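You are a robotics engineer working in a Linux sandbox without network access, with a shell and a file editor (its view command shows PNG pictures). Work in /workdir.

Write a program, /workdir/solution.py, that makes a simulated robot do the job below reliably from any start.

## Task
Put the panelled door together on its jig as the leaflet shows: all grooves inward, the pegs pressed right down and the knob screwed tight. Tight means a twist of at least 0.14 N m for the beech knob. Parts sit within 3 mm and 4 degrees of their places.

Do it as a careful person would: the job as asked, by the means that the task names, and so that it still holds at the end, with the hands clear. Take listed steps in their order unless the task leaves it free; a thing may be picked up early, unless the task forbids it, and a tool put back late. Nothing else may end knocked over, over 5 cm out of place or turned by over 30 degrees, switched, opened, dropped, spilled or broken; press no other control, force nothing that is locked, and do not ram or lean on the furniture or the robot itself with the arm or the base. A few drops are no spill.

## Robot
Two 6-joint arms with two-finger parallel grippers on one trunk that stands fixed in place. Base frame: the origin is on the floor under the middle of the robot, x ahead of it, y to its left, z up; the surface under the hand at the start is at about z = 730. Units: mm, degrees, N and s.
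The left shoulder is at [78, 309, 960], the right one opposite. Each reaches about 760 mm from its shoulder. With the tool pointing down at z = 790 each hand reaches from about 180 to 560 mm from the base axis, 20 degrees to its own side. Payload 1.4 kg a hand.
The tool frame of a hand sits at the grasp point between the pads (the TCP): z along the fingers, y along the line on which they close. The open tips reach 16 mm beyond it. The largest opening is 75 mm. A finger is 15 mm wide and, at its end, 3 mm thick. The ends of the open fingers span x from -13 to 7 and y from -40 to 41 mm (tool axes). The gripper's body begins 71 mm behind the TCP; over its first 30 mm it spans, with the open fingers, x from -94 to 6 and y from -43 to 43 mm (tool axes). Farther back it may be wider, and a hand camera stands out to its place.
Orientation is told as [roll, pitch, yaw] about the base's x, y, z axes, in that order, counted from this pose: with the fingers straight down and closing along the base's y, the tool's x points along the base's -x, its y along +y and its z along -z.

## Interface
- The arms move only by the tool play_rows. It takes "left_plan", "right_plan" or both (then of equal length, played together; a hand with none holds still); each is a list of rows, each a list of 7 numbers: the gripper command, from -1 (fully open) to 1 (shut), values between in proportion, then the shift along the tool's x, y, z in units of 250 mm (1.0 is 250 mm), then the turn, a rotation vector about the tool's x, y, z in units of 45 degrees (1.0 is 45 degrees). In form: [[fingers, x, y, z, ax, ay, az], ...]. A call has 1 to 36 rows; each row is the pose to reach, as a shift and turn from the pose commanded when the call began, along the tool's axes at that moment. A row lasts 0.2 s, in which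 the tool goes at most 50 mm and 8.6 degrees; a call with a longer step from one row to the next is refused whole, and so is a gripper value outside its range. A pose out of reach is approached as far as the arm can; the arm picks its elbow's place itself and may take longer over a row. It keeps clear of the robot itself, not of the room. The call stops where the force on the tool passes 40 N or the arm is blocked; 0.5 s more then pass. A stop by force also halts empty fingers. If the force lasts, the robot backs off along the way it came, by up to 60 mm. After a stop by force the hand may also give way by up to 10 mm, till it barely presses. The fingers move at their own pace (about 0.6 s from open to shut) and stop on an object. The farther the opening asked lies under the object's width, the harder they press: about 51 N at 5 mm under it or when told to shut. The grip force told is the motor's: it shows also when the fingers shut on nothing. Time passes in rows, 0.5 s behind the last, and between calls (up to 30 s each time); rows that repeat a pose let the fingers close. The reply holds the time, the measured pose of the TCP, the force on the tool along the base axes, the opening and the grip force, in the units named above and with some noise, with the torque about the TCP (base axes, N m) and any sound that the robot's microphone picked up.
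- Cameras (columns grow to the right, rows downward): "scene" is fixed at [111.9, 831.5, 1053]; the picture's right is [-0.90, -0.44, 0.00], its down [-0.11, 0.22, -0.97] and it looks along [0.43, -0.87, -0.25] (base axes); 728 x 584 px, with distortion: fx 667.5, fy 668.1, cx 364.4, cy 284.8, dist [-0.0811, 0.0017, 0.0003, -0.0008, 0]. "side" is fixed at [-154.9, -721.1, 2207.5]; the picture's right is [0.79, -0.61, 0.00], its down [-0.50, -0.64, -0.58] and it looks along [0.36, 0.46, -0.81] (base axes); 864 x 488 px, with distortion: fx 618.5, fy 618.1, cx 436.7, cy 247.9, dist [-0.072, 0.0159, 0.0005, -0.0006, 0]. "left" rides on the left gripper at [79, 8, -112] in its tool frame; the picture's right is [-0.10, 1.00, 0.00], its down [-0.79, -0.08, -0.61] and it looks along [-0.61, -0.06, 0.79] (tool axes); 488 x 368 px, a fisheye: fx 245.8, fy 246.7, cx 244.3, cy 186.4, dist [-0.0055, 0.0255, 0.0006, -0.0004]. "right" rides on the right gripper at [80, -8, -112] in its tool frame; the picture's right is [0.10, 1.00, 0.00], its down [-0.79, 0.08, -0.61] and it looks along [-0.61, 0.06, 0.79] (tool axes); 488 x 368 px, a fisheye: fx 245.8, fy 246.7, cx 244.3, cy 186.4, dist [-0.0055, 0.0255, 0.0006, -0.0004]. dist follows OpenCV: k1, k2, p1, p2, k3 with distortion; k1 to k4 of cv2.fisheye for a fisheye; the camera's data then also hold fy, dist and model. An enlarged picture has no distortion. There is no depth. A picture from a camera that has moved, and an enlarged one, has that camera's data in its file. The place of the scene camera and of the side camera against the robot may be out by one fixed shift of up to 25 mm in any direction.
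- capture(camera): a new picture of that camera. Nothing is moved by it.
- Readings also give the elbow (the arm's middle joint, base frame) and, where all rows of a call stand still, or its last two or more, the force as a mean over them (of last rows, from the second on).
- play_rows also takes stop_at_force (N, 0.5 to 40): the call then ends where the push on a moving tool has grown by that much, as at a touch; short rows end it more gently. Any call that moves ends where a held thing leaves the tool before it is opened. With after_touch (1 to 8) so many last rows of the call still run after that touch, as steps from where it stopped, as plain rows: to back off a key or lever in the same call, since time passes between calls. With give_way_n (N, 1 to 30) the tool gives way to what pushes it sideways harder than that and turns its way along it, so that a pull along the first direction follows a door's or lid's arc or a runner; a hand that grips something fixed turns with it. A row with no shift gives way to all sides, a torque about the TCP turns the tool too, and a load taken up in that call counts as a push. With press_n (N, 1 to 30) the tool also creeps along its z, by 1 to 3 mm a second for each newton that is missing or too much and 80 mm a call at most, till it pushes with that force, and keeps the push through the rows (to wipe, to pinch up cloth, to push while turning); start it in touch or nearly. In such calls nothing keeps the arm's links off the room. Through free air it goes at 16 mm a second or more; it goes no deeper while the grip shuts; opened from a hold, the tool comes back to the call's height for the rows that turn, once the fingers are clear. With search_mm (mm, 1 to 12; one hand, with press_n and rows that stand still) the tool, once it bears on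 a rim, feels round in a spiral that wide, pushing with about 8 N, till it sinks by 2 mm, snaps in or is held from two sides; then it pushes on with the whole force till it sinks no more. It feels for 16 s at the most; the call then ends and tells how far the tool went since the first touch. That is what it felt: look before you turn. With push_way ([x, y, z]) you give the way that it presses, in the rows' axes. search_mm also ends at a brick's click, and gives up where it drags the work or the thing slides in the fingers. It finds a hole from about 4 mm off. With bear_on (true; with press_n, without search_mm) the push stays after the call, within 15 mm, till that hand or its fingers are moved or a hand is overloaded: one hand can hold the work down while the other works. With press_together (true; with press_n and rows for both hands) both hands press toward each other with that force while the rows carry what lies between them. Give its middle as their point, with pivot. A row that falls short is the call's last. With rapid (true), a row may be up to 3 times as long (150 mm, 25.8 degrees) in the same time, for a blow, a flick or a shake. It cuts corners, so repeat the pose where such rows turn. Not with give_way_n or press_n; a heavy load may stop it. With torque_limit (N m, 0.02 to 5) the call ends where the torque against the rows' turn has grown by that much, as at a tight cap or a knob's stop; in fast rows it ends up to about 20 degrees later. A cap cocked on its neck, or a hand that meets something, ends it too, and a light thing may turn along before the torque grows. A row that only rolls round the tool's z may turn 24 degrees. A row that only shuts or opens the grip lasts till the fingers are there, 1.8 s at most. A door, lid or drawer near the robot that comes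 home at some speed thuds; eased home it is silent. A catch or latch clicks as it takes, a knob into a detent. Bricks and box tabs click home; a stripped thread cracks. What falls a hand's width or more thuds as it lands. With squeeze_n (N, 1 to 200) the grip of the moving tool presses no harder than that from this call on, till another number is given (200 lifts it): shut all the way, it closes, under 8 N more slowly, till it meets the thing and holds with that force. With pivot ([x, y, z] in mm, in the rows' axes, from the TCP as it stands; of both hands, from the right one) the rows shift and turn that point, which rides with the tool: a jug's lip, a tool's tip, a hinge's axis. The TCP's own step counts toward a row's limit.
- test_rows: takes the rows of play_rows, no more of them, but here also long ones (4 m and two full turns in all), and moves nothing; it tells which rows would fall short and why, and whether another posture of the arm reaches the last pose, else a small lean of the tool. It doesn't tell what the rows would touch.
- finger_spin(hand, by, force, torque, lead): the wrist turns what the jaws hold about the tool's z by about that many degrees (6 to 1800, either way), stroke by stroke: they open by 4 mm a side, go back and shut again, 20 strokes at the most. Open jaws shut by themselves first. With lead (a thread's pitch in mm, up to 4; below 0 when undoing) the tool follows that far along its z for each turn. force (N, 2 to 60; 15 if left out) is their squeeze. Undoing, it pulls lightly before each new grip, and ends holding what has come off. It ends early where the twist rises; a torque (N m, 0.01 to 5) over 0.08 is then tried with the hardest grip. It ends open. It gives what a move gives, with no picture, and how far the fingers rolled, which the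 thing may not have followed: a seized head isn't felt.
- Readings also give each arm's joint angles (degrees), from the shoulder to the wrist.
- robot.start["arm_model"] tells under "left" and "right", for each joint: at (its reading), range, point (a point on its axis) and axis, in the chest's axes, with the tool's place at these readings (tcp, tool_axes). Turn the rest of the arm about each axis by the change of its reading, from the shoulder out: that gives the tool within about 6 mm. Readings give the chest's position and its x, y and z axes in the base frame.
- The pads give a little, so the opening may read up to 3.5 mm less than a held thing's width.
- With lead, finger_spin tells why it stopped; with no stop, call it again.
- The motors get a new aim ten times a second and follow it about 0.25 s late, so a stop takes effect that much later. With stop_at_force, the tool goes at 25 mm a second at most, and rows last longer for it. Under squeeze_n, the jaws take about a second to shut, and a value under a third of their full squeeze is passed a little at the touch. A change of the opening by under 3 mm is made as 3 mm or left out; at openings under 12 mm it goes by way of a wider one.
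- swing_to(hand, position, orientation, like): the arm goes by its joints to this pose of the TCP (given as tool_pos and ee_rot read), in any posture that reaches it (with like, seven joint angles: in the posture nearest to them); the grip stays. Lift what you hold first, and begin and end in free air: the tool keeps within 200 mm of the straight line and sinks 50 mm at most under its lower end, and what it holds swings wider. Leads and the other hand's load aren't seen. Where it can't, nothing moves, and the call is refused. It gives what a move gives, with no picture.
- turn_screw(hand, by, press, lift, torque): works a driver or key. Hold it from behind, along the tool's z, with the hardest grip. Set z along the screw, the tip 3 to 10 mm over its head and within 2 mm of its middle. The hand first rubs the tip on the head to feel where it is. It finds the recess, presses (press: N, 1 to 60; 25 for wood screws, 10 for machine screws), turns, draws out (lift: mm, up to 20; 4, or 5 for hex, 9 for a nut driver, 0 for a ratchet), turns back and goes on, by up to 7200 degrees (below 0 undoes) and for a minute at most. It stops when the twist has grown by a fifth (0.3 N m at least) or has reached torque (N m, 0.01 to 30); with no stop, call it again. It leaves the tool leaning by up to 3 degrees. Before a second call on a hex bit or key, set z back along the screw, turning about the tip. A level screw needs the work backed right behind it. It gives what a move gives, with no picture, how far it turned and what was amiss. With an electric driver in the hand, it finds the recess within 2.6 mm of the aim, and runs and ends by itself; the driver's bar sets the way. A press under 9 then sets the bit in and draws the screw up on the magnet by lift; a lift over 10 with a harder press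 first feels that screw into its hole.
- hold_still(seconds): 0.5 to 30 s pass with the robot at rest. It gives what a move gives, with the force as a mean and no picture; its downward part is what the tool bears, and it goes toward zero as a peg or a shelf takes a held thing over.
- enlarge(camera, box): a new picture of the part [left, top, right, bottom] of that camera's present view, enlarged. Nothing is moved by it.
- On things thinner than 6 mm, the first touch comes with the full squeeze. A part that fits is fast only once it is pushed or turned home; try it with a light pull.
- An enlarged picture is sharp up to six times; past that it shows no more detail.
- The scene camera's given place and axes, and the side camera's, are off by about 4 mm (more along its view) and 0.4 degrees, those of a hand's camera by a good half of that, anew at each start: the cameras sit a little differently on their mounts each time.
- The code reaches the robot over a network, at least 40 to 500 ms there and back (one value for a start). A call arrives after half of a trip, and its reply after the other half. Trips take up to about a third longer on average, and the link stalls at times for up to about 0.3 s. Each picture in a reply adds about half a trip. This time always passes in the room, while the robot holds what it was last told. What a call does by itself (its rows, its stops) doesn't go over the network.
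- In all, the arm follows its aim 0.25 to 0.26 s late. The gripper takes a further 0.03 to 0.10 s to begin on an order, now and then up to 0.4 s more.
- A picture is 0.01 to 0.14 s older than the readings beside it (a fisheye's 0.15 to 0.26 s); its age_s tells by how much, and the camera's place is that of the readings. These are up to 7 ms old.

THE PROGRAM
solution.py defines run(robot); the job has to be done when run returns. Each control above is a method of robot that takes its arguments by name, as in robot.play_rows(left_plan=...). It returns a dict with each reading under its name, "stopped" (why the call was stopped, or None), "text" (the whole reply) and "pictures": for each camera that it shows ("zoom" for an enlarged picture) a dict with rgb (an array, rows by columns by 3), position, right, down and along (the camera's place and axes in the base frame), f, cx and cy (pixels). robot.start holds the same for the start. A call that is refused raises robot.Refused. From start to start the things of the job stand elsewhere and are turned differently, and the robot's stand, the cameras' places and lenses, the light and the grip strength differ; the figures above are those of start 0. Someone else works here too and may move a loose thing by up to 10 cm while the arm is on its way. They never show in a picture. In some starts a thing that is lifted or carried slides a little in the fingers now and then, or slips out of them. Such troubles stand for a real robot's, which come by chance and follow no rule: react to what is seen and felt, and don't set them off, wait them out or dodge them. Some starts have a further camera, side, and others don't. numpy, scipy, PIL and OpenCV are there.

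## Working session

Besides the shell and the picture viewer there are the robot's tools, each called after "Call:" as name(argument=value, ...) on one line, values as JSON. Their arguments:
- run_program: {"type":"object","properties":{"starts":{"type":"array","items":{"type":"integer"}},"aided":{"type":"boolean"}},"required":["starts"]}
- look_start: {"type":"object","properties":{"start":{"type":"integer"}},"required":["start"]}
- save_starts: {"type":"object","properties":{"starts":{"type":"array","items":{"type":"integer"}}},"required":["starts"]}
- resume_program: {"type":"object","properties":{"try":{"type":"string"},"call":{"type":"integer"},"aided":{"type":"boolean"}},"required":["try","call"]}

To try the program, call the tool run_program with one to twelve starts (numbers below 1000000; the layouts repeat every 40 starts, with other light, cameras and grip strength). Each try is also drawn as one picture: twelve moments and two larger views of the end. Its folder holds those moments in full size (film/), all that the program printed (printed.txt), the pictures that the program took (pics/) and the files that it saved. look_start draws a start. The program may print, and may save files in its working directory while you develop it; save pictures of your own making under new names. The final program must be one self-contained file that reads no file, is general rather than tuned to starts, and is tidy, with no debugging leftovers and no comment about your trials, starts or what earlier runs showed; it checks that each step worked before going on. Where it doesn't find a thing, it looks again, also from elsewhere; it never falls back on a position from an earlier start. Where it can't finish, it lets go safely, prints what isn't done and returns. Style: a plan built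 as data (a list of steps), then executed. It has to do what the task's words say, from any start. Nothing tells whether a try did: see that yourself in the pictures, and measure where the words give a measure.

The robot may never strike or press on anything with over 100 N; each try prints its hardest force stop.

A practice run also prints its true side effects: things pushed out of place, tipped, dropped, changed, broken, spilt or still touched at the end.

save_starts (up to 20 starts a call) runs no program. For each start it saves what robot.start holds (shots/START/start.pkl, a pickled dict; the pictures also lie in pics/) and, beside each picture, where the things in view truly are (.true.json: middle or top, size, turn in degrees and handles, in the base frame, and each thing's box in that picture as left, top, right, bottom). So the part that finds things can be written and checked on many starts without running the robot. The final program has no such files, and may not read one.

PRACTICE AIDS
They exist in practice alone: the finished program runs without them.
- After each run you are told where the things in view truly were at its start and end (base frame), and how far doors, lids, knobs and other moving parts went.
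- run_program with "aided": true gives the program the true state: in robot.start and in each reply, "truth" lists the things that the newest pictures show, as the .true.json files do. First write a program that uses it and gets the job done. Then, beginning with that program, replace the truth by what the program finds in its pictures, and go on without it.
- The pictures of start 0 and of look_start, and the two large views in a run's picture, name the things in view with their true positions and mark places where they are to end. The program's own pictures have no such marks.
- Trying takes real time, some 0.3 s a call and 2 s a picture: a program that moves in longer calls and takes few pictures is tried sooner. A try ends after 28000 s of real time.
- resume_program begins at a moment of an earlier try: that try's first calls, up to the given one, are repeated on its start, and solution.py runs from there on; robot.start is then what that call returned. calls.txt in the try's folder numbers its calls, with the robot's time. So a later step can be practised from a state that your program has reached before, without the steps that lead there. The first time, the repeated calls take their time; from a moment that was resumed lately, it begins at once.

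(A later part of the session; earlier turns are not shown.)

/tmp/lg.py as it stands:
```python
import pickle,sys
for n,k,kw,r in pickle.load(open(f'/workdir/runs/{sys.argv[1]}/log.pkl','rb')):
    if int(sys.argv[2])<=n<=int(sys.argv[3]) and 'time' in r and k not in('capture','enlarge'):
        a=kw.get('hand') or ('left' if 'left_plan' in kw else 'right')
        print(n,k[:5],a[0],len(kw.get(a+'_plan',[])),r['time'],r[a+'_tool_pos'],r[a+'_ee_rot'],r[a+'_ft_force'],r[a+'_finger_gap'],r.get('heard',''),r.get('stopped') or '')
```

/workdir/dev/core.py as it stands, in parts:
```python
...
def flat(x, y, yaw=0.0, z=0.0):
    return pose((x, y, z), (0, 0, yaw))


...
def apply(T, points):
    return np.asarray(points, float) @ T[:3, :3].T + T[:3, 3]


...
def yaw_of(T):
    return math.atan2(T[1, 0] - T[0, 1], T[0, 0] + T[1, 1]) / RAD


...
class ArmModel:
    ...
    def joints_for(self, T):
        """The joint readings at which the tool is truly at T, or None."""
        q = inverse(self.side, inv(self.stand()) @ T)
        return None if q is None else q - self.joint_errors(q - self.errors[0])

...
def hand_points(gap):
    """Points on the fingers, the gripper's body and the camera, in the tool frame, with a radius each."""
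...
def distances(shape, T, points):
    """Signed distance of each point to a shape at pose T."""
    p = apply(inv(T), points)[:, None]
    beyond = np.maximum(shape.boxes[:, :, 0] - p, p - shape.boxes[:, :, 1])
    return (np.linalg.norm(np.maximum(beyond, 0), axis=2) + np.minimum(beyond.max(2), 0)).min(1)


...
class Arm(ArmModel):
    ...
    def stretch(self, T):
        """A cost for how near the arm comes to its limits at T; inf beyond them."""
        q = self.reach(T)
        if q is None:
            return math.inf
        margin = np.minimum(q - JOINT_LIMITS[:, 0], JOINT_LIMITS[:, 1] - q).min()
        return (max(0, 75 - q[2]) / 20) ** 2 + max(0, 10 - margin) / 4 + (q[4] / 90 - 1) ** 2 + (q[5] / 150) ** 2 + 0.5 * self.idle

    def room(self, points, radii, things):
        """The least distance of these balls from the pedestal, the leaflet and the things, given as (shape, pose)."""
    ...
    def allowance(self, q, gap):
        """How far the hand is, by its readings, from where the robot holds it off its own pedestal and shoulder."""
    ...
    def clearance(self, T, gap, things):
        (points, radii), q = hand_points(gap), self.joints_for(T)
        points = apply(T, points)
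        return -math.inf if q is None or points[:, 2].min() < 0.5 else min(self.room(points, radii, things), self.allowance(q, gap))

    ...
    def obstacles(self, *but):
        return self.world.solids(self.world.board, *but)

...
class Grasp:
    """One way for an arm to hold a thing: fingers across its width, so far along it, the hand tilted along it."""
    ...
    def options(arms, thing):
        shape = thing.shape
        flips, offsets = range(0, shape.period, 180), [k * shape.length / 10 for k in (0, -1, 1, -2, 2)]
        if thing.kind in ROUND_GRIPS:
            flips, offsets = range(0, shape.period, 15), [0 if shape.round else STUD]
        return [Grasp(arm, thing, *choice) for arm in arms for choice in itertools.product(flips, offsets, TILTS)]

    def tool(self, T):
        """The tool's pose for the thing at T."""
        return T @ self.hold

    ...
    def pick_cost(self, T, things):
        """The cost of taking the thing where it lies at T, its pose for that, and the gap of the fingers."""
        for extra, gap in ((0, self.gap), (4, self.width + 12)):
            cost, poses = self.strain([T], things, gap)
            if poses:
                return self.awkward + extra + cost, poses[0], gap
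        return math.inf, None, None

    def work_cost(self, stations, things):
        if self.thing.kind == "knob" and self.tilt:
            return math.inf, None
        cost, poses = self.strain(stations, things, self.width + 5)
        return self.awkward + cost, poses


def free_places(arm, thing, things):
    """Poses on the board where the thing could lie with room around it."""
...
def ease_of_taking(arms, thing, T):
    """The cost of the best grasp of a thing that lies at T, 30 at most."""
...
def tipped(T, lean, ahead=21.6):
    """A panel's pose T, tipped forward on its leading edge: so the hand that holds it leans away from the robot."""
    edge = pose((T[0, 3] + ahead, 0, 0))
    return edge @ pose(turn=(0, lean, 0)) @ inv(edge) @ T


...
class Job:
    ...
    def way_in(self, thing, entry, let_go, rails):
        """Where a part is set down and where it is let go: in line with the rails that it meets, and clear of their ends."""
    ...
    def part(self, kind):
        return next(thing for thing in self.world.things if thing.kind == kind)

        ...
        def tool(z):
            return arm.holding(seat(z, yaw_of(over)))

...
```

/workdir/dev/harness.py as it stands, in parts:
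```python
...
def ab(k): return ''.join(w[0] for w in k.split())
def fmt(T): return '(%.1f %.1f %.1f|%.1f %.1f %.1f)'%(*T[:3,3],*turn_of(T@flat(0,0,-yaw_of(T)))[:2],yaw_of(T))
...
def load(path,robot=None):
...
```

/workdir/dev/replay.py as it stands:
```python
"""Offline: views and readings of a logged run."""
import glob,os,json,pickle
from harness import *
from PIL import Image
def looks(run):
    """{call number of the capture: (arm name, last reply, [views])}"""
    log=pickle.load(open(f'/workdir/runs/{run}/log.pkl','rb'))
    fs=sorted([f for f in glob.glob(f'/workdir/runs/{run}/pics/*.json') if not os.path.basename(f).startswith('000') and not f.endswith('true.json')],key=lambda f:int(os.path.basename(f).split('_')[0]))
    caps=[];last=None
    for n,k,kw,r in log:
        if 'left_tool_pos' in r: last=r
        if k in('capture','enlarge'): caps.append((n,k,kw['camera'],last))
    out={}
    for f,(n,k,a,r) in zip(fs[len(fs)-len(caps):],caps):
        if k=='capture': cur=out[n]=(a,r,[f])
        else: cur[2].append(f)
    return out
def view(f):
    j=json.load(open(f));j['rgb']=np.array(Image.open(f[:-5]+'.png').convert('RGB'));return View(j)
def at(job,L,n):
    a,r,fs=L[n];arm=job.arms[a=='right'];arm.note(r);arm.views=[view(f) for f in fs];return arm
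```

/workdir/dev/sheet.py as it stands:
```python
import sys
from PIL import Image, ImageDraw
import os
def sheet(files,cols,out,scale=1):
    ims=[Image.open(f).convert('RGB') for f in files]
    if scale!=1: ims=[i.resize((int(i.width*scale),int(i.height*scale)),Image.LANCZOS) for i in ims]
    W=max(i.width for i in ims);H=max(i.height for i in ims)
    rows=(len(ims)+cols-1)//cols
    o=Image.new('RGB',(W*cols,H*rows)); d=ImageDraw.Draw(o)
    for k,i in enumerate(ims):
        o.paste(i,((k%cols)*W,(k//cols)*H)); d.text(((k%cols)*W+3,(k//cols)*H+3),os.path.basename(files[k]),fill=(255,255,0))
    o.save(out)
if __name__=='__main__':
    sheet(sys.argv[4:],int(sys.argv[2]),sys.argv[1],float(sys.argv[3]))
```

```bash
cd /workdir; export OMP_NUM_THREADS=1; cat > /tmp/t14.py <<'E'
import sys;sys.path.insert(0,'/workdir/dev')
from replay import *
job=load('/workdir/runs/044_start184/snap_372.pkl');t=job.part('long muntin');arms=job.arms
st=job.way_in(t,-93,-30,[r for r in job.world.things if 'rail' in r.kind]);print([fmt(T) for T in st],ease_of_taking(arms,t,t.T))
things=arms[0].obstacles(t);gs=Grasp.options(arms,t)
for a in arms:
    print(a.name,'pick',sorted((round(g.pick_cost(t.T,things)[0],1),round(g.offset),g.tilt) for g in gs if g.arm is a)[:4])
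    print(a.name,'work',sorted((round(g.work_cost(st,things)[0],1),round(g.offset),g.tilt) for g in gs if g.arm is a)[:4])
print([tuple(T[:2,3].astype(int).tolist())+(round(yaw_of(T)),) for T in free_places(arms[0],t,things)])
job=load('/workdir/runs/044_start173/snap_434.pkl');t=[t for t in job.world.things if t.kind=='long panel' and not t.fixed][0];arms=job.arms
st=job.way_in(t,-106,-68,[r for r in job.world.things if 'rail' in r.kind]);print([fmt(T) for T in st],ease_of_taking(arms,t,t.T))
things=arms[0].obstacles(t);gs=Grasp.options(arms,t)
for a in arms:
    print(a.name,a.errors[0],'pick',sorted((round(g.pick_cost(t.T,things)[0],1),round(g.offset),g.tilt) for g in gs if g.arm is a)[:4])
    for lean in (0,4,8,12):
      T=tipped(flat(-106,-56,90),lean);r=[]
      for g in gs:
        if g.arm is a and abs(g.offset)<1 and abs(g.tilt)<9:
          for turn in (0,180):
            U=g.tool(T@flat(0,0,turn));q=a.joints_for(U);p,rad=hand_points(g.width+5);E=g.tool(st[1]@flat(0,0,turn))
            if q is not None: r.append((g.tilt,turn,round(a.stretch(U),1),round(a.room(apply(U,p),rad,things),1),round(a.allowance(q,g.width+5),1),round(a.clearance(E,g.width+5,things),1)))
      print(lean,[tuple(map(float,x)) for x in r][:4])
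E
python3 /tmp/t14.py
```

```text
['(-93.0 -56.1 0.0|0.0 0.0 90.0)', '(-30.0 -56.1 0.0|0.0 0.0 90.0)'] 3.5873300263735777
left pick [(np.float64(3.6), -27, -8), (np.float64(3.6), 27, 8), (np.float64(4.6), -27, -16), (np.float64(4.6), 27, 16)]
left work [(np.float64(inf), -27, -40), (np.float64(inf), -27, -32), (np.float64(inf), -27, -24), (np.float64(inf), -27, -16)]
right pick [(np.float64(15.4), -27, -40), (np.float64(15.4), -27, -32), (np.float64(15.5), -14, -40), (np.float64(16.4), 0, -40)]
right work [(np.float64(inf), -27, -40), (np.float64(inf), -27, -32), (np.float64(inf), -27, -24), (np.float64(inf), -27, -16)]
[(-150, -55, 90), (-150, 0, 90), (-150, 55, 90), (-150, 110, 90), (-90, 220, 45), (-90, 275, 90), (-90, 330, 135), (-60, 220, 45), (-60, 275, 90), (-60, 330, 135), (-30, -330, 0), (-30, -330, 45), (-30, 220, 0), (-30, 275, 0), (-30, 275, 45), (-30, 275, 90), (-30, 275, 135), (-30, 330, 0), (-30, 330, 45), (-30, 330, 135), (0, -330, 0), (0, -330, 45), (0, 220, 0), (0, 275, 0), (0, 275, 45), (0, 275, 90), (0, 275, 135), (0, 330, 0), (0, 330, 45), (0, 330, 135), (30, -330, 45), (30, -275, 45), (30, -275, 90), (30, 220, 0), (30, 275, 0), (30, 275, 45), (30, 275, 90), (30, 275, 135), (30, 330, 0), (30, 330, 45), (30, 330, 135), (60, -275, 90), (60, 220, 0), (60, 275, 0), (60, 275, 45), (60, 275, 90), (60, 275, 135), (60, 330, 0), (60, 330, 45), (60, 330, 135), (90, 220, 0), (90, 275, 0), (90, 275, 45), (90, 275, 90), (90, 275, 135), (90, 330, 0), (90, 330, 45), (90, 330, 135), (120, 275, 90)]
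['(-106.0 -55.9 0.0|0.0 0.0 90.0)', '(-68.0 -55.9 0.0|0.0 0.0 90.0)'] 0.806310576928096
left [-0.04  0.27 -0.03 -1.4  -0.91  4.28] pick [(inf, -27, -40), (inf, -27, -32), (inf, -27, -24), (inf, -27, -16)]
0 [(0.0, 0.0, inf, 3.5, 3.7, 5.5), (0.0, 180.0, 0.0, 3.1, 3.6, 5.6), (-8.0, 0.0, inf, 3.4, 3.7, 5.8), (-8.0, 180.0, 0.0, 3.2, 3.8, 5.6)]
4 [(0.0, 0.0, inf, 8.7, 8.7, 5.5), (0.0, 180.0, 0.0, 8.3, 8.7, 5.6), (-8.0, 0.0, inf, 8.6, 8.7, 5.8), (-8.0, 180.0, 0.0, 8.7, 9.7, 5.6)]
8 [(0.0, 0.0, inf, 14.2, 14.1, 5.5), (0.0, 180.0, 0.0, 13.9, 14.0, 5.6), (-8.0, 0.0, inf, 14.1, 14.0, 5.8), (-8.0, 180.0, 0.1, 14.2, 16.0, 5.6)]
12 [(0.0, 0.0, inf, 20.1, 19.8, 5.5), (0.0, 180.0, 0.1, 19.7, 19.8, 5.6), (-8.0, 0.0, inf, 19.9, 19.8, 5.8), (-8.0, 180.0, 0.1, 20.0, 22.6, 5.6)]
right [-0.04  0.49 -0.04  4.05  0.71  2.56] pick [(np.float64(0.8), 0, 0), (np.float64(1.0), 14, 0), (np.float64(1.1), -14, 0), (np.float64(1.1), 0, 8)]
0 [(0.0, 0.0, 0.5, 3.5, -8.6, 5.5), (0.0, 180.0, inf, 3.1, -6.9, 5.6), (-8.0, 0.0, 0.5, 3.4, -8.4, 5.8), (-8.0, 180.0, inf, 3.2, -7.2, 5.6)]
4 [(0.0, 0.0, 0.5, 8.7, -2.9, 5.5), (0.0, 180.0, inf, 8.3, -1.2, 5.6), (-8.0, 0.0, 0.6, 8.6, -1.9, 5.8), (-8.0, 180.0, inf, 8.7, -1.5, 5.6)]
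8 [(0.0, 0.0, 0.6, 14.2, 3.0, 5.5), (0.0, 180.0, inf, 13.9, 4.7, 5.6), (-8.0, 0.0, 0.6, 14.1, 5.2, 5.8), (-8.0, 180.0, inf, 14.2, 4.4, 5.6)]
12 [(0.0, 0.0, 0.6, 20.1, 9.2, 5.5), (0.0, 180.0, inf, 19.7, 10.9, 5.6), (-8.0, 0.0, 0.6, 19.9, 12.5, 5.8), (-8.0, 180.0, inf, 20.0, 10.5, 5.6)]
```

```bash
cd /workdir; export OMP_NUM_THREADS=1; cat > /tmp/t14.py <<'E'
import sys;sys.path.insert(0,'/workdir/dev')
from replay import *
job=load('/workdir/runs/044_start184/snap_372.pkl');t=job.part('long muntin');arms=job.arms
things(job)
st=job.way_in(t,-93,-30,[r for r in job.world.things if 'rail' in r.kind])
a=arms[1];g=Grasp(a,t,0,0,0);p,rad=hand_points(g.width+5)
for T in st:
  for turn in (0,180):
    U=g.tool(T@flat(0,0,turn));print(a.stretch(U),[(ab(o.kind),round(float((distances(o.shape,o.T,apply(U,p))-rad).min()),1)) for o in job.world.things[1:] if (distances(o.shape,o.T,apply(U,p))-rad).min()<10])
E
python3 /tmp/t14.py; sed -n '/===== 6/,/===== 7/p' runs/044_start184/trace.txt | cut -c1-190 | head -60
```

```text
   hinge stile (69.5 0.9 -0.0|0.0 0.0 90.1)
   knob stile (146.9 -0.2 0.0|0.0 0.0 90.0)
   middle rail (-12.2 25.6 0.0|0.0 0.0 0.1)
   end rail (-11.3 -140.1 -0.0|0.0 0.0 -0.4)
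   end rail (-12.2 139.3 -0.0|0.0 0.0 -178.7)
   long muntin (-92.3 274.4 0.0|0.0 0.0 -89.9)
   short muntin (-138.4 270.3 0.0|0.0 0.0 90.2)
   long panel (20.3 -55.4 -0.0|0.0 0.0 89.7)
   long panel (127.9 -285.6 -0.0|0.0 0.0 89.9)
   short panel (-48.1 -232.3 0.0|0.0 0.0 90.0)
   short panel (26.5 80.5 -0.0|0.0 0.0 90.8)
   knob (-129.0 -373.3 0.0|0.0 0.0 0.1)
   peg (-128.1 -205.1 2.0|0.0 0.0 0.0)
   peg (-128.0 -243.1 2.0|0.0 0.0 0.0)
   peg (-128.0 -281.2 2.0|0.0 0.0 0.0)
   peg (-127.9 -319.0 2.0|0.0 0.0 -0.0)
0.626017058946219 []
2.950742902176564 []
0.6525478506866603 [('lp', 0.7)]
2.003393686850283 [('lp', 0.7)]
[199 540s] ===== 6 first long panel
[199 540s] > push middle rail at[-91.5  20.6] by[0.  5.4]
[203 558s]  look r (-87.2 -6.1 45.7|0.3 -0.2 -0.3) corr [ 0.8 -0.6 -0.4] mr:37/0.92/0.9 F(-12.5 23.5 0.0|0.0 0.0 2.0) [-1.3 -1.7 -0.6] 0.0
[208 570s]  look r (-91.8 0.2 47.7|-0.4 0.2 0.0) corr [-0.6  1.3 -0.3] mr:31/0.97/1.0 F(-11.9 25.2 0.0|0.0 0.0 0.9) [-0.3  0.   0. ] 0.0
[208 570s] < push True
[208 570s] > push end rail at[-91.1 144.1] by[ 0.  -4.1]
[212 585s]  look l (-88.5 173.8 44.6|-0.2 -0.3 0.2) corr [0.7 0.4 0.1] er:51/0.96/0.8 F(-12.1 142.5 -0.0|0.0 0.0 178.8) [-0.8  0.4  0. ] 0.0
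[217 596s]  look l (-89.6 169.2 43.5|0.2 0.2 -0.0) corr [-0.1 -0.8 -0.5] er:51/0.96/0.9 lp:21/0.71/0.3 F(-12.1 138.2 -0.0|0.0 0.0 -178.4) [-0.4 -0.1 -0.3] 0.0
[217 596s] < push True
[217 596s] > push end rail at[-91.1 135.9] by[0.  4.1]
[220 600s]  look l (-88.4 107.0 44.2|-0.1 -0.3 0.3) corr [0.6 0.7 0. ] er:58/0.98/0.8 F(-12.1 138.3 -0.0|0.0 0.0 -178.2) [ 0.4  0.3 -0.1] 0.0
[226 614s]  look l (-90.1 112.0 41.8|0.1 0.3 0.1) corr [ 0.7  0.3 -0.5] er:57/0.96/0.8 sm:58/0.83/0.5 F(-12.1 142.5 -0.0|0.0 0.0 178.7) [-1.7 -0.2  0.2] 0.0
[226 614s] < push True
[226 614s] > push end rail at[-91.1 144.3] by[ 0.  -4.3]
[229 618s]  look l (-90.4 171.8 40.4|0.1 0.2 -0.1) corr [-0.6 -0.9  0.1] er:49/0.96/0.9 lp:21/0.81/0.6 F(-12.1 142.5 -0.0|0.0 0.0 178.6) [ 0.2 -0.6 -0.1] 0.0
[234 630s]  look l (-89.8 168.3 45.5|0.2 -0.0 0.3) corr [-0.1 -0.3 -0.1] er:51/0.96/0.9 F(-12.0 138.3 -0.0|0.0 0.0 -178.5) [ 0.5 -0.4 -0.3] 0.0
[234 630s] < push True
[234 630s] > push end rail at[-91.  136.3] by[0.  3.7]
[237 634s]  look l (-87.0 107.7 44.5|-0.1 -0.3 0.3) corr [ 1.1  1.  -0. ] er:58/0.95/0.8 F(-12.1 138.6 -0.0|0.0 0.0 -178.4) [-0.3  0.6  0. ] 0.0
[242 646s]  look l (-89.1 111.0 41.7|0.4 0.4 0.1) corr [ 0.2  0.1 -0.3] er:57/0.95/0.8 sm:58/0.84/0.6 F(-12.0 141.9 -0.0|0.0 0.0 178.9) [ 0.7  0.2 -0.7] 0.0
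[242 646s] < push True
[242 646s] > push end rail at[-91.  143.4] by[ 0.  -3.4]
[245 651s]  look l (-90.6 172.0 39.8|0.2 0.2 0.0) corr [-0.4 -0.7 -0.1] er:49/0.96/0.9 F(-12.0 141.9 -0.0|0.0 0.0 178.9) [ 1.1  0.8 -0.1] 0.0
[251 664s]  look l (-87.9 169.3 45.9|-0.2 -0.1 0.2) corr [ 0.1 -0.4 -0.2] er:53/0.98/0.9 F(-12.2 138.1 -0.0|0.0 0.0 -178.4) [-0.1  0.   0.2] 0.0
[251 664s] < push True
[251 664s] > push end rail at[-91.2 135.8] by[0.  4.2]
[254 668s]  look l (-87.6 107.1 45.2|-0.2 -0.2 0.4) corr [0.5 0.8 0.3] er:58/0.98/0.8 F(-12.2 138.2 -0.0|0.0 0.0 -178.2) [-1.3  0.  -0.8] 0.0
[259 680s]  look l (-88.1 112.9 42.1|0.5 0.4 0.3) corr [ 0.5  0.6 -0.3] er:56/0.98/0.8 F(-12.0 142.5 -0.0|0.0 0.0 178.7) [ 0.5  0.  -0.2] 0.0
[259 680s] < push True
[259 680s] > pick long panel right off0 tilt0
[263 696s]  look r (41.7 -276.6 48.5|0.2 -0.1 -90.2) corr [ 0.1 -0.6  0.3] lp:94/1.00/1.0 k:17/0.18/0.0 F(40.9 -285.3 -0.0|0.0 0.0 89.8) [-1.   1.3 -0.2] 75.0
[263 696s] < pick False
[263 696s] > pick long panel right off0 tilt0
[266 700s]  look r (42.6 -283.3 48.4|-0.0 -0.4 -90.3) corr [ 0.2  1.9 -0. ] lp:94/0.98/0.9 k:18/0.17/0.0 F(40.9 -285.4 -0.0|0.0 0.0 89.8) [-0.4  0.   0.4] 75.0
[271 716s] < pick True
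[272 716s]  look r (38.9 -286.5 43.4|-0.0 0.5 -90.3) corr [-0.2 -0.3 -0.1] lp:72/1.00/1.0 k:18/0.11/0.0 L(38.5 -284.1 21.9|0.1 0.5 -90.2) [-0.4  0.2 -0.2] 55.2
[275 727s]  look r (-105.2 -55.6 31.5|0.1 0.1 89.7) corr [ 0.4 -0.3 -0.7] lp:61/0.98/0.9 L(-105.1 -58.1 10.0|0.0 0.1 89.7) [ 0.  -0.7 -1. ] 55.2
[277 731s]  look r (-107.7 -54.6 22.6|0.1 0.4 90.0) corr [-0.3  0.1 -0. ] lp:67/0.97/0.9 L(-107.8 -56.7 0.9|-0.1 0.3 90.0) [ 0.3 -0.4 -0.4] 55.2
[277 731s] > feed long panel right off0 tilt0
[281 738s]  look r (-102.3 -53.7 22.2|0.4 -0.2 90.3) corr [-0.9  0.7  0.2] lp:66/1.00/1.0 L(-102.1 -55.7 0.6|0.1 -0.3 90.3) [-0.2 -0.7  0.5] 55.8
[283 742s]  look r (-94.2 -54.0 22.0|0.6 -0.5 89.8) corr [-0.4  0.2  0.2] lp:60/0.97/0.8 L(-94.1 -56.0 0.6|0.2 -0.6 89.9) [ 0.  -0.5  0.4] 55.8
[285 746s]  look r (-87.4 -55.6 21.8|0.5 -0.5 89.8) corr [-0.2 -0.1 -0. ] lp:57/0.93/0.8 L(-87.2 -57.4 0.7|0.2 -0.7 90.0) [-0.1  0.3  1.9] 55.8
[287 750s]  look r (-70.5 -53.5 21.7|0.9 -1.4 89.9) corr [-0.7  0.3 -0.1] lp:50/0.94/0.8 L(-70.0 -55.0 0.9|0.4 -1.7 90.0) [-1.5  0.4  0.4] 55.8
[289 754s]  look r (-52.1 -55.3 21.4|0.7 -1.4 89.9) corr [-0.5  0.4 -0. ] lp:43/0.95/0.9 L(-51.6 -56.9 1.1|0.5 -1.7 90.0) [-0.9  0.1 -0.4] 55.8
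[291 759s]  look r (-35.1 -55.9 21.3|0.8 -1.4 89.8) corr [-0.3  0.5 -0. ] lp:38/0.97/0.9 L(-34.6 -57.4 1.1|0.7 -1.7 90.0) [-1.7 -0.1  0.1] 55.8
[293 763s]  look r (-16.5 -55.1 21.2|1.1 -1.5 90.1) corr [-0.1  0.1  0.1] lp:40/0.97/0.9 L(-16.0 -56.4 1.2|0.6 -1.8 90.3) [-1.4  0.3  0. ] 55.8
[295 768s]  look r (1.3 -55.0 20.9|0.9 -1.3 90.1) corr [-0.2  0.6 -0. ] lp:39/1.00/1.0 L(1.8 -56.5 1.1|0.7 -1.6 90.2) [-1.2  0.9  0.7] 55.8
[297 771s]  look r (6.6 -55.2 20.6|0.6 -0.2 89.9) corr [-0.   0.4 -0.3] lp:37/0.95/0.9 L(6.7 -56.8 0.9|0.7 -0.4 90.0) [0.9 1.1 1.7] 55.8
[297 771s] < feed True
[297 771s] > release long panel right off0 tilt0
[301 777s]  look r (5.2 -55.8 44.3|0.3 -0.1 89.9) corr [ 1.2 -1.6  0.4] lp:62/1.00/1.0 F(6.5 -56.2 0.0|0.0 0.0 90.1) [-1.3 -1.2 -0.1] 64.8
[301 777s] > push long panel at[  6.5 -56.2] by[20.5  0. ]
[304 782s]  look r (-31.6 -54.6 42.3|7.8 0.0 90.1) corr [-0.3  0.  -0.3] lp:49/0.98/0.9 F(6.5 -56.2 0.0|0.0 0.0 90.1) [ 1.2  0.3 -0.6] 0.0
[309 796s]  look r (-13.7 -56.6 43.7|7.9 0.8 89.8) corr [ 0.2 -0.5  0.1] hs:80/0.72/0.4 lp:23/1.00/1.0 F(25.9 -56.2 0.0|0.0 0.0 89.4) [ 0.4 -0.3 -1.2] 0.0
[309 796s] < push True
[309 796s] DONE 6 first long panel (from 199) (25.9 -56.2 0.0|0.0 0.0 89.4)
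[309 796s] ===== 7 long muntin
```

```bash
cd /workdir; python3 /tmp/lg.py 044_start180 432 438 | cut -c1-220; python3 dev/sheet.py /tmp/s.png 2 1 runs/044_start180/look_0432.jpg runs/044_start180/look_0441.jpg; grep -c . runs/044_start180/trace.txt;  sed -n '/pick knob stile/,$p' runs/044_start180/trace.txt | grep -v "pick" | cut -c1-160 | sed -n '3,12p'
```

```text
433 play_ l 15 1202.5 [525.8, 35.5, 787.6] [-0.8, 7.1, -145.0] [0.4, 0.9, -0.4] 26.0  
434 play_ l 11 1205.8 [527.5, 35.0, 787.3] [-0.5, 7.2, -144.8] [-0.6, 0.0, 0.6] 26.0  
435 play_ l 11 1209.1 [526.9, 35.4, 792.0] [-0.4, 7.3, -144.6] [-0.9, 2.0, 0.3] 26.0  
436 play_ l 2 1211.1 [527.6, 35.3, 791.9] [-0.2, 7.3, -144.5] [1.0, -0.7, -0.9] 0.0  
437 play_ l 2 1212.7 [527.5, 35.3, 791.6] [-0.3, 7.3, -144.6] [0.3, -0.1, 0.6] 26.0  
438 play_ l 6 1215.0 [524.8, 36.6, 804.8] [-1.1, 7.1, -144.8] [-3.2, 2.1, 0.5] 26.0  
367
[450 1244s]  look l (142.8 -27.4 57.3|4.4 -6.5 -150.1) corr [-0.   0.  -0.1] ks:195/0.83/0.6 F(148.5 -2.9 0.0|0.0 0.0 -89.8) [-0.5  0.5 -0.5] 26.0
[459 1267s]  look l (146.0 -30.4 57.2|4.1 -6.9 -149.9) corr [-0.1 -0.2 -0.3] ks:187/0.79/0.6 F(148.5 -2.8 0.0|0.0 0.0 -89.7) [ 0.8 -0.9 -1.2] 26.0
[468 1290s]  look l (145.6 -30.0 56.6|4.2 -6.5 -149.8) corr [0.1 0.1 0.2] ks:187/0.80/0.6 F(148.5 -2.8 0.0|0.0 0.0 -89.7) [-0.6  0.   0. ] 26.0
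[477 1312s]  look l (145.3 -28.9 56.6|4.2 -6.6 -149.6) corr [ 0.2  0.3 -0.3] ks:186/0.81/0.6 F(148.6 -3.0 0.0|0.0 0.0 -89.8) [0.7 0.  0. ] 26.0
[486 1335s]  look l (146.3 -32.4 62.3|3.9 -6.9 -149.8) corr [-0.9 -1.4 -0.1] ks:188/0.82/0.6 F(148.6 -2.9 0.0|0.0 0.0 -89.7) [ 0.8 -0.7  0.6] 26.0
[495 1358s]  look l (147.2 -30.2 58.8|4.2 -6.7 -149.6) corr [0.3 0.6 0.2] ks:186/0.80/0.6 F(148.6 -3.2 0.0|0.0 0.0 -89.7) [-0.2  1.  -0.2] 26.0
[501 1375s] knob stile: the knob stile could not be taken. Trying again.
[501 1375s] > push end rail at[ -89.3 -141.1] by[0.  1.1]
[505 1391s]  look r (-85.6 -171.3 44.1|0.3 -0.2 -0.6) corr [ 0.9 -1.1  0.5] er:45/1.00/1.0 F(-11.3 -140.6 -0.0|0.0 0.0 0.2) [ 0.5 -0.7 -0.3] 0.0
[514 1413s]  look r (-89.3 -169.8 46.7|-1.2 -0.1 -0.2) corr [-0.   0.4 -0.1] er:43/0.98/0.8 F(-11.3 -139.4 -0.0|0.0 0.0 -0.6) [ 0.1  0.2 -0.7] 0.0
```

View /tmp/s.png

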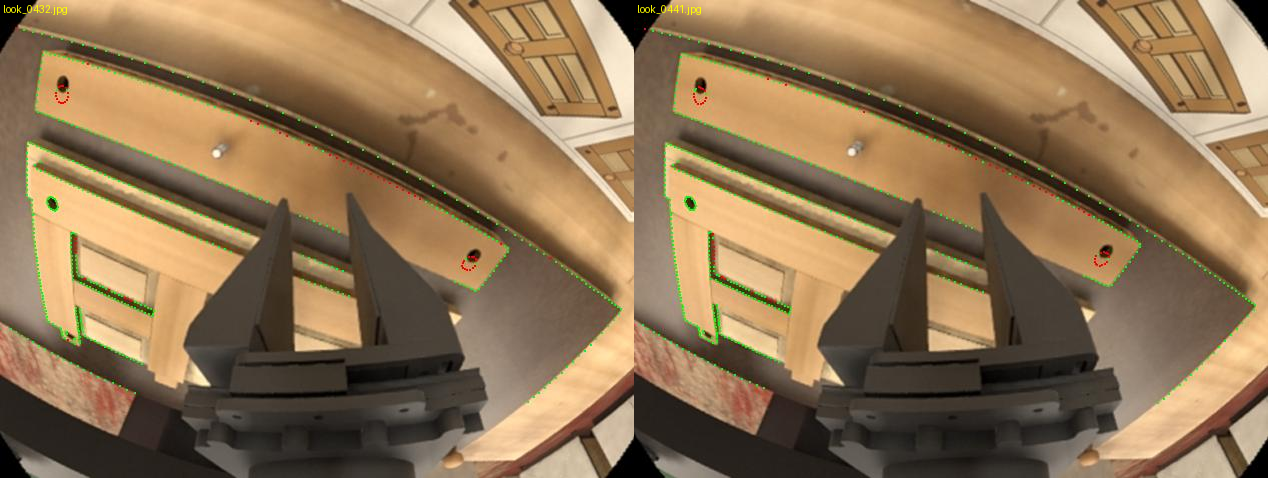

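```bash
cd /workdir; sed -n '/===== 11/,$p' runs/044_start179/trace.txt | cut -c1-200 | grep -v "push" | sed -n '1,70p' | tail -52
```

```text
[483 1331s] < pick False
[483 1331s] > pick knob stile left off26 tilt-32
[486 1336s]  look l (140.6 29.2 54.0|-15.7 -27.2 -29.6) corr [-0.3 -0.3 -1.4] ks:112/0.79/0.3 F(145.8 1.6 0.0|0.0 0.0 89.9) [-0.2  0.8 -0.1] 26.0
[492 1353s] < pick False
[492 1353s] > pick knob stile left off26 tilt-32
[495 1358s]  look l (141.6 27.1 64.8|-16.4 -27.7 -30.1) corr [-0.9 -1.1 -0.7] ks:112/0.79/0.2 lm:27/0.15/0.0 F(148.0 3.1 0.0|0.0 0.0 90.2) [-1.5  1.2  0.9] 26.0
[500 1374s] < pick True
[501 1374s]  look l (143.4 30.6 65.1|-15.7 -27.6 -29.6) corr [-1.7  0.2 -2.4] ks:106/0.33/0.2 L(149.0 -0.8 31.0|1.0 0.2 91.1) [ 0.3 -0.2 -1.2] 4.6
[501 1374s]  look l (143.5 30.0 64.8|-15.7 -27.7 -29.6) corr [-1.6 -0.3 -2.7] ks:128/0.14/0.0 L(149.3 0.4 33.1|4.0 -0.5 86.2) [ 0.3 -0.2 -1.2] 4.6
[501 1374s]  look l (143.6 30.0 64.7|-15.7 -27.7 -29.6) corr [-1.5 -0.4 -2.7] ks:105/0.73/0.0 L(148.2 1.1 16.3|0.6 -5.0 90.4) [ 0.3 -0.2 -1.2] 4.6
[503 1381s]  look l (-120.5 30.0 62.4|-16.1 -23.4 -29.2) corr [ 0.1 -0.4  0.3] ks:155/0.54/0.1 mr:52/0.67/0.0 er:34/0.68/0.6 er:42/0.64/0.0 L(-119.7 1.1 15.8|-0.3 -3.3 89.5) [ 1.7 -0.5 -0.5] 4.6
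[503 1381s]  look l (-120.5 30.0 62.4|-16.1 -23.4 -29.2) corr [ 0.1 -0.4  0.2] ks:143/0.63/0.1 mr:55/0.64/0.0 er:37/0.62/0.0 er:45/0.60/0.0 L(-120.3 2.1 13.9|-4.9 0.4 85.2) [ 1.7 -0.5 -0.5] 4.6
[503 1381s]  look l (-120.5 30.0 62.4|-16.1 -23.4 -29.2) corr [ 0.1 -0.4  0.2] ks:145/0.61/0.1 mr:55/0.64/0.0 er:39/0.59/0.0 er:45/0.60/0.0 L(-120.0 1.4 13.4|-5.1 0.7 85.0) [ 1.7 -0.5 -0.5] 4.6
[505 1386s]  look l (-119.0 26.6 51.2|-15.7 -20.8 -28.4) corr [ 0.1 -0.2  0.3] ks:169/0.47/0.0 er:38/0.63/0.0 er:52/0.63/0.1 lp:33/0.36/0.0 sp:36/0.42/0.0 L(-119.9 -2.1 4.8|-0.6 -0.8 90.0) [ 0.2 -0.4 
[505 1386s]  look l (-119.0 26.6 51.2|-15.7 -20.8 -28.4) corr [ 0.  -0.3  0.4] ks:169/0.49/0.0 er:34/0.71/0.0 er:57/0.58/0.1 lp:26/0.46/0.0 sp:36/0.42/0.0 L(-120.3 -2.3 4.8|-4.0 -0.1 87.1) [ 0.2 -0.4 
[505 1386s]  look l (-119.0 26.6 51.2|-15.7 -20.8 -28.4) corr [ 0.  -0.3  0.4] ks:165/0.50/0.1 er:35/0.69/0.0 er:67/0.49/0.0 lp:37/0.32/0.0 sp:36/0.42/0.0 L(-120.4 -2.6 3.4|-4.7 1.9 86.4) [ 0.2 -0.4 -
[508 1393s]  look l (-118.7 26.4 51.4|-15.5 -20.7 -28.5) corr [0.  0.2 0.2] ks:168/0.47/0.0 er:35/0.69/0.0 er:52/0.63/0.1 lp:31/0.35/0.0 sp:36/0.42/0.0 L(-119.8 -2.2 4.9|-0.6 -0.7 90.0) [-0.2 -0.9  1.
[508 1393s]  look l (-118.8 26.4 51.4|-15.5 -20.7 -28.5) corr [-0.   0.1  0.2] ks:169/0.49/0.1 er:32/0.75/0.0 er:57/0.58/0.1 lp:25/0.44/0.0 sp:36/0.42/0.0 L(-120.0 -2.5 4.8|-4.1 -0.2 87.0) [-0.2 -0.9 
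[508 1393s]  look l (-118.8 26.4 51.4|-15.5 -20.7 -28.5) corr [-0.   0.1  0.2] ks:167/0.49/0.0 er:33/0.73/0.0 er:67/0.51/0.0 lp:32/0.38/0.0 sp:36/0.42/0.0 L(-119.9 -2.3 4.2|-4.4 0.6 86.8) [-0.2 -0.9  
[511 1399s]  look l (-119.3 26.5 51.4|-15.1 -20.8 -28.5) corr [-0.1  0.2 -0.2] ks:172/0.45/0.0 er:35/0.69/0.0 er:56/0.73/0.5 lp:33/0.33/0.0 sp:36/0.42/0.0 L(-120.1 -1.7 4.8|-0.6 -0.8 90.3) [ 0.3 -0.7 
[511 1399s]  look l (-119.3 26.5 51.4|-15.1 -20.8 -28.5) corr [-0.1  0.2 -0.2] ks:164/0.50/0.0 er:37/0.65/0.0 lp:56/0.20/0.0 sp:36/0.42/0.0 L(-120.2 -1.1 5.1|2.1 -0.7 92.5) [ 0.3 -0.7  0.7] 4.6
[511 1399s]  look l (-119.3 26.5 51.4|-15.1 -20.8 -28.5) corr [-0.2  0.2 -0.2] ks:167/0.47/0.1 er:33/0.73/0.0 er:61/0.67/0.4 lp:28/0.39/0.0 sp:36/0.42/0.0 L(-120.6 -1.3 4.8|-4.2 0.2 87.3) [ 0.3 -0.7  
[512 1403s] knob stile: the knob stile does not come down at its place. Trying again.
[512 1403s] > put_down knob stile left off26 tilt-32
[514 1410s]  look l (-30.8 221.1 56.5|19.1 -17.8 59.3) corr [ 0.2 -0.6 -0.1] ks:164/0.41/0.0 L(-2.3 218.0 10.6|-0.8 0.1 179.7) [ 0.3  0.1 -2.3] 4.6
[514 1410s]  look l (-30.8 221.1 56.5|19.1 -17.8 59.3) corr [ 0.1 -0.6 -0.1] ks:165/0.41/0.1 L(-1.9 218.0 10.9|-0.5 -0.7 179.1) [ 0.3  0.1 -2.3] 4.6
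[514 1410s]  look l (-30.8 221.1 56.5|19.1 -17.8 59.3) corr [ 0.1 -0.6 -0.1] ks:168/0.47/0.1 L(-1.1 217.8 14.5|3.2 11.4 -172.1) [ 0.3  0.1 -2.3] 4.6
[516 1415s]  look l (-32.9 232.1 42.8|12.9 -31.4 53.9) corr [0.6 1.2 0.9] ks:148/0.57/0.0 sm:17/0.76/0.4 L(3.8 221.6 7.9|1.8 1.4 -179.7) [-1.3  0.4  0.2] 4.8
[516 1415s]  look l (-32.9 232.1 42.8|12.9 -31.4 53.9) corr [0.6 1.2 0.9] ks:148/0.75/0.0 sm:17/0.76/0.4 L(3.9 221.8 7.5|5.0 0.3 178.8) [-1.3  0.4  0.2] 4.8
[516 1415s]  look l (-32.9 232.1 42.8|12.9 -31.4 54.0) corr [0.6 1.2 0.9] ks:149/0.74/0.0 sm:17/0.76/0.4 L(3.8 221.9 7.5|5.6 0.0 178.6) [-1.3  0.4  0.2] 4.8
[519 1421s]  look l (-32.3 230.5 43.7|9.0 -32.7 56.4) corr [-0.1  0.1  0.6] ks:153/0.72/0.0 L(5.7 217.6 10.9|-0.0 -0.6 -179.3) [-0.6  0.4 -1.2] 4.8
[519 1421s]  look l (-32.4 230.5 43.8|9.0 -32.7 56.4) corr [-0.1  0.1  0.6] ks:152/0.74/0.0 L(5.7 217.7 10.8|0.0 -0.3 -179.1) [-0.6  0.4 -1.2] 4.8
[519 1421s]  look l (-32.4 230.5 43.8|9.0 -32.7 56.4) corr [-0.1  0.1  0.6] ks:152/0.73/0.0 L(5.8 217.6 10.9|-0.0 -0.3 -179.1) [-0.6  0.4 -1.2] 4.8
[522 1428s]  look l (-31.9 230.0 43.8|8.1 -33.9 55.5) corr [-0.2 -0.9  0.3] ks:152/0.72/0.2 L(6.6 215.8 12.1|-0.9 -1.0 -179.5) [-0.6  0.7  0.9] 4.8
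[522 1428s]  look l (-31.9 230.0 43.8|8.1 -33.9 55.5) corr [-0.2 -0.9  0.3] ks:152/0.73/0.0 L(6.7 215.8 12.3|-1.3 -0.8 -179.2) [-0.6  0.7  0.9] 4.8
[522 1428s]  look l (-31.9 230.0 43.8|8.1 -33.9 55.5) corr [-0.2 -0.9  0.3] ks:151/0.74/0.4 L(7.2 215.6 12.4|-1.6 -0.7 -179.1) [-0.6  0.7  0.9] 4.8
[523 1431s] knob stile: the knob stile does not come down at its place. Trying again.
[523 1431s] > put_down knob stile left off26 tilt-32
[525 1433s]  look l (-37.9 231.8 44.2|8.3 -32.9 54.5) corr [-0.6 -0.3 -0.6] ks:152/0.73/0.4 L(-0.1 217.4 12.7|-1.0 -1.1 -179.6) [-0.4  0.3 -1.7] 4.8
[525 1433s]  look l (-37.9 231.8 44.2|8.3 -32.9 54.5) corr [-0.7 -0.3 -0.6] ks:152/0.74/0.4 L(0.1 217.3 12.9|-1.6 -1.1 -179.4) [-0.4  0.3 -1.7] 4.8
[525 1433s]  look l (-37.9 231.8 44.2|8.3 -32.9 54.5) corr [-0.6 -0.3 -0.6] ks:152/0.72/0.4 L(0.5 217.2 13.0|-2.0 -0.8 -179.2) [-0.4  0.3 -1.7] 4.8
[527 1438s]  look l (-27.8 232.5 43.4|8.8 -34.0 53.8) corr [ 0.5 -0.   0.7] ks:151/0.69/0.6 L(10.4 218.0 12.9|-0.9 -1.3 -179.0) [-0.5  0.7  1.2] 4.8
[527 1438s]  look l (-27.8 232.5 43.4|8.8 -34.0 53.8) corr [ 0.5 -0.   0.7] ks:149/0.68/0.5 L(10.4 218.1 12.9|-2.0 -0.7 -178.3) [-0.5  0.7  1.2] 4.8
[527 1438s]  look l (-27.8 232.5 43.4|8.8 -34.0 53.8) corr [ 0.5 -0.   0.7] ks:151/0.67/0.4 L(11.7 218.2 12.8|-2.3 -0.5 -178.1) [-0.5  0.7  1.2] 4.8
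[530 1444s]  look l (-28.9 233.3 43.2|8.6 -35.1 52.2) corr [-0.   0.1  0.2] ks:150/0.63/0.4 L(9.4 218.1 13.4|-1.0 -1.5 -179.3) [-1.1 -0.2  2.7] 4.6
[530 1444s]  look l (-28.9 233.3 43.2|8.6 -35.1 52.2) corr [-0.   0.1  0.2] ks:148/0.63/0.2 L(9.4 218.3 13.1|-2.7 -0.5 -178.3) [-1.1 -0.2  2.7] 4.6
[530 1444s]  look l (-28.9 233.3 43.2|8.6 -35.1 52.2) corr [-0.   0.1  0.2] ks:148/0.64/0.1 L(9.5 218.4 13.1|-3.1 -0.4 -178.1) [-1.1 -0.2  2.7] 4.6
[533 1450s]  look l (-27.4 234.4 43.4|8.9 -35.9 51.4) corr [0.1 0.2 0.2] ks:149/0.60/0.0 L(11.2 218.9 13.5|-1.3 -2.2 -179.6) [-2.3  0.4  2.2] 4.6
[533 1450s]  look l (-27.4 234.4 43.4|8.9 -35.9 51.4) corr [0.1 0.2 0.2] ks:150/0.65/0.2 L(11.2 218.9 12.9|-3.0 -1.5 -179.1) [-2.3  0.4  2.2] 4.6
[533 1450s]  look l (-27.4 234.4 43.4|8.9 -35.9 51.4) corr [0.1 0.2 0.2] ks:151/0.64/0.2 L(12.9 218.8 13.0|-3.5 -1.3 -178.9) [-2.3  0.4  2.2] 4.6
[534 1453s] TROUBLE the knob stile does not come down at its place
[534 1453s] SNAP 
```

```bash
cd /workdir; sed -n '/===== 7/,$p' runs/044_start163/trace.txt | cut -c1-200 | grep -v "push" | sed -n '1,24p'
```

```text
[262 701s] ===== 7 long muntin
[262 701s] > pick long muntin left off-14 tilt-8
[266 716s]  look l (-80.3 303.7 47.0|-8.1 0.9 -90.0) corr [-0.6 -0.5  0.1] lm:109/0.99/0.9 F(-75.8 290.1 0.0|0.0 0.0 90.0) [-0.5 -0.4 -0.3] 49.3
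[271 731s] < pick True
[272 731s]  look l (-77.0 303.7 47.7|-7.9 0.4 -90.0) corr [0.  0.2 0.2] lm:58/1.00/1.0 L(-77.3 290.0 27.1|0.1 0.5 -90.0) [ 0.5 -1.2 -0.3] 29.4
[274 738s]  look l (-97.3 -43.0 32.0|-8.2 0.6 -90.3) corr [-0.2  0.8 -1.4] ks:26/0.69/0.8 lm:60/1.00/1.0 L(-97.7 -56.7 11.7|-0.1 0.7 -90.3) [ 0.3 -0.2 -1.3] 29.4
[276 742s]  look l (-99.6 -42.8 20.4|-8.2 0.6 -90.4) corr [-0.8 -0.5 -0.4] ks:21/0.62/0.8 lm:54/1.00/1.0 L(-100.0 -56.6 0.0|-0.1 0.6 -90.5) [ 0.2 -0.2 -0.8] 29.4
[279 747s]  look l (-98.6 -41.9 21.2|-8.2 0.5 -90.3) corr [-0.3 -0.6 -0.8] ks:22/0.64/0.8 lm:54/1.00/1.0 L(-99.0 -55.7 0.8|-0.1 0.6 -90.4) [-0.4  0.3 -1.3] 29.4
[282 753s]  look l (-98.3 -42.2 21.2|-8.1 0.6 -90.2) corr [ 0.  -0.5 -0.1] ks:22/0.59/0.8 lm:54/1.00/1.0 L(-98.7 -55.9 0.8|0.0 0.7 -90.2) [-0.6  1.3 -0.6] 29.4
[283 755s] long muntin: the long muntin does not come down at its place. Trying again.
[283 755s] > put_down long muntin left off-14 tilt-8
[285 762s]  look l (-93.8 288.5 30.3|-8.2 0.6 -90.1) corr [-0.7 -0.1 -0. ] lm:59/1.00/1.0 L(-94.2 274.9 9.9|0.1 0.8 -90.1) [ 0.3 -0.4 -0.5] 29.4
[287 766s]  look l (-93.4 288.2 21.2|-8.3 0.5 -90.3) corr [-0.2 -0.3  0. ] lm:61/0.98/0.9 L(-93.7 274.5 0.9|-0.2 0.7 -90.3) [ 1.   0.3 -0.6] 29.4
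[288 770s] > release long muntin left off-14 tilt-8
[292 775s]  look l (-97.0 288.8 47.9|-7.5 1.3 -90.1) corr [ 0.3  0.4 -0. ] lm:109/1.00/1.0 F(-95.7 274.9 0.0|0.0 0.0 -90.2) [ 1.   0.3 -0.2] 49.3
[292 775s] > pick long muntin left off-14 tilt-8
[295 780s]  look l (-99.2 288.6 47.5|-8.0 0.7 -90.4) corr [-0.1 -0.  -0.2] lm:109/0.99/0.9 F(-95.8 275.0 0.0|0.0 0.0 -90.2) [-0.2 -0.5 -0.3] 49.3
[299 792s] < pick True
[300 792s]  look l (-97.8 288.6 46.9|-8.0 0.6 -90.6) corr [ 0.7 -0.4 -0.8] lm:61/0.95/0.8 L(-98.2 276.1 26.4|0.4 0.5 -90.4) [ 0.4 -1.1 -0.7] 29.4
[302 799s]  look l (-97.1 -43.7 31.3|-8.6 0.8 -90.0) corr [-0.5 -0.2 -1.5] ks:26/0.69/0.8 lm:61/0.98/0.9 L(-97.4 -56.3 11.0|-0.2 0.8 -89.9) [ 1.6 -1.5 -0.2] 29.4
[304 802s]  look l (-99.1 -42.1 21.3|-8.1 0.9 -90.5) corr [-0.6 -0.3 -0. ] ks:21/0.67/0.9 lm:56/0.98/1.0 L(-99.5 -54.6 0.9|0.2 0.8 -90.4) [-0.6  0.  -0.8] 29.4
[307 808s]  look l (-97.9 -42.9 20.8|-8.3 0.8 -90.3) corr [ 0.3 -0.  -0.3] ks:22/0.59/0.8 lm:56/0.98/0.9 L(-98.2 -55.6 0.4|-0.1 0.7 -90.3) [ 0.8  0.2 -0.3] 29.4
[310 813s]  look l (-98.8 -43.5 21.1|-8.1 0.8 -90.3) corr [ 0.4 -0.1 -0.3] ks:21/0.62/0.8 lm:56/0.98/0.9 L(-99.2 -56.0 0.6|0.2 0.7 -90.3) [-0.6  1.7 -0.3] 29.4
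[311 816s] long muntin: the long muntin does not come down at its place. Trying again.
```

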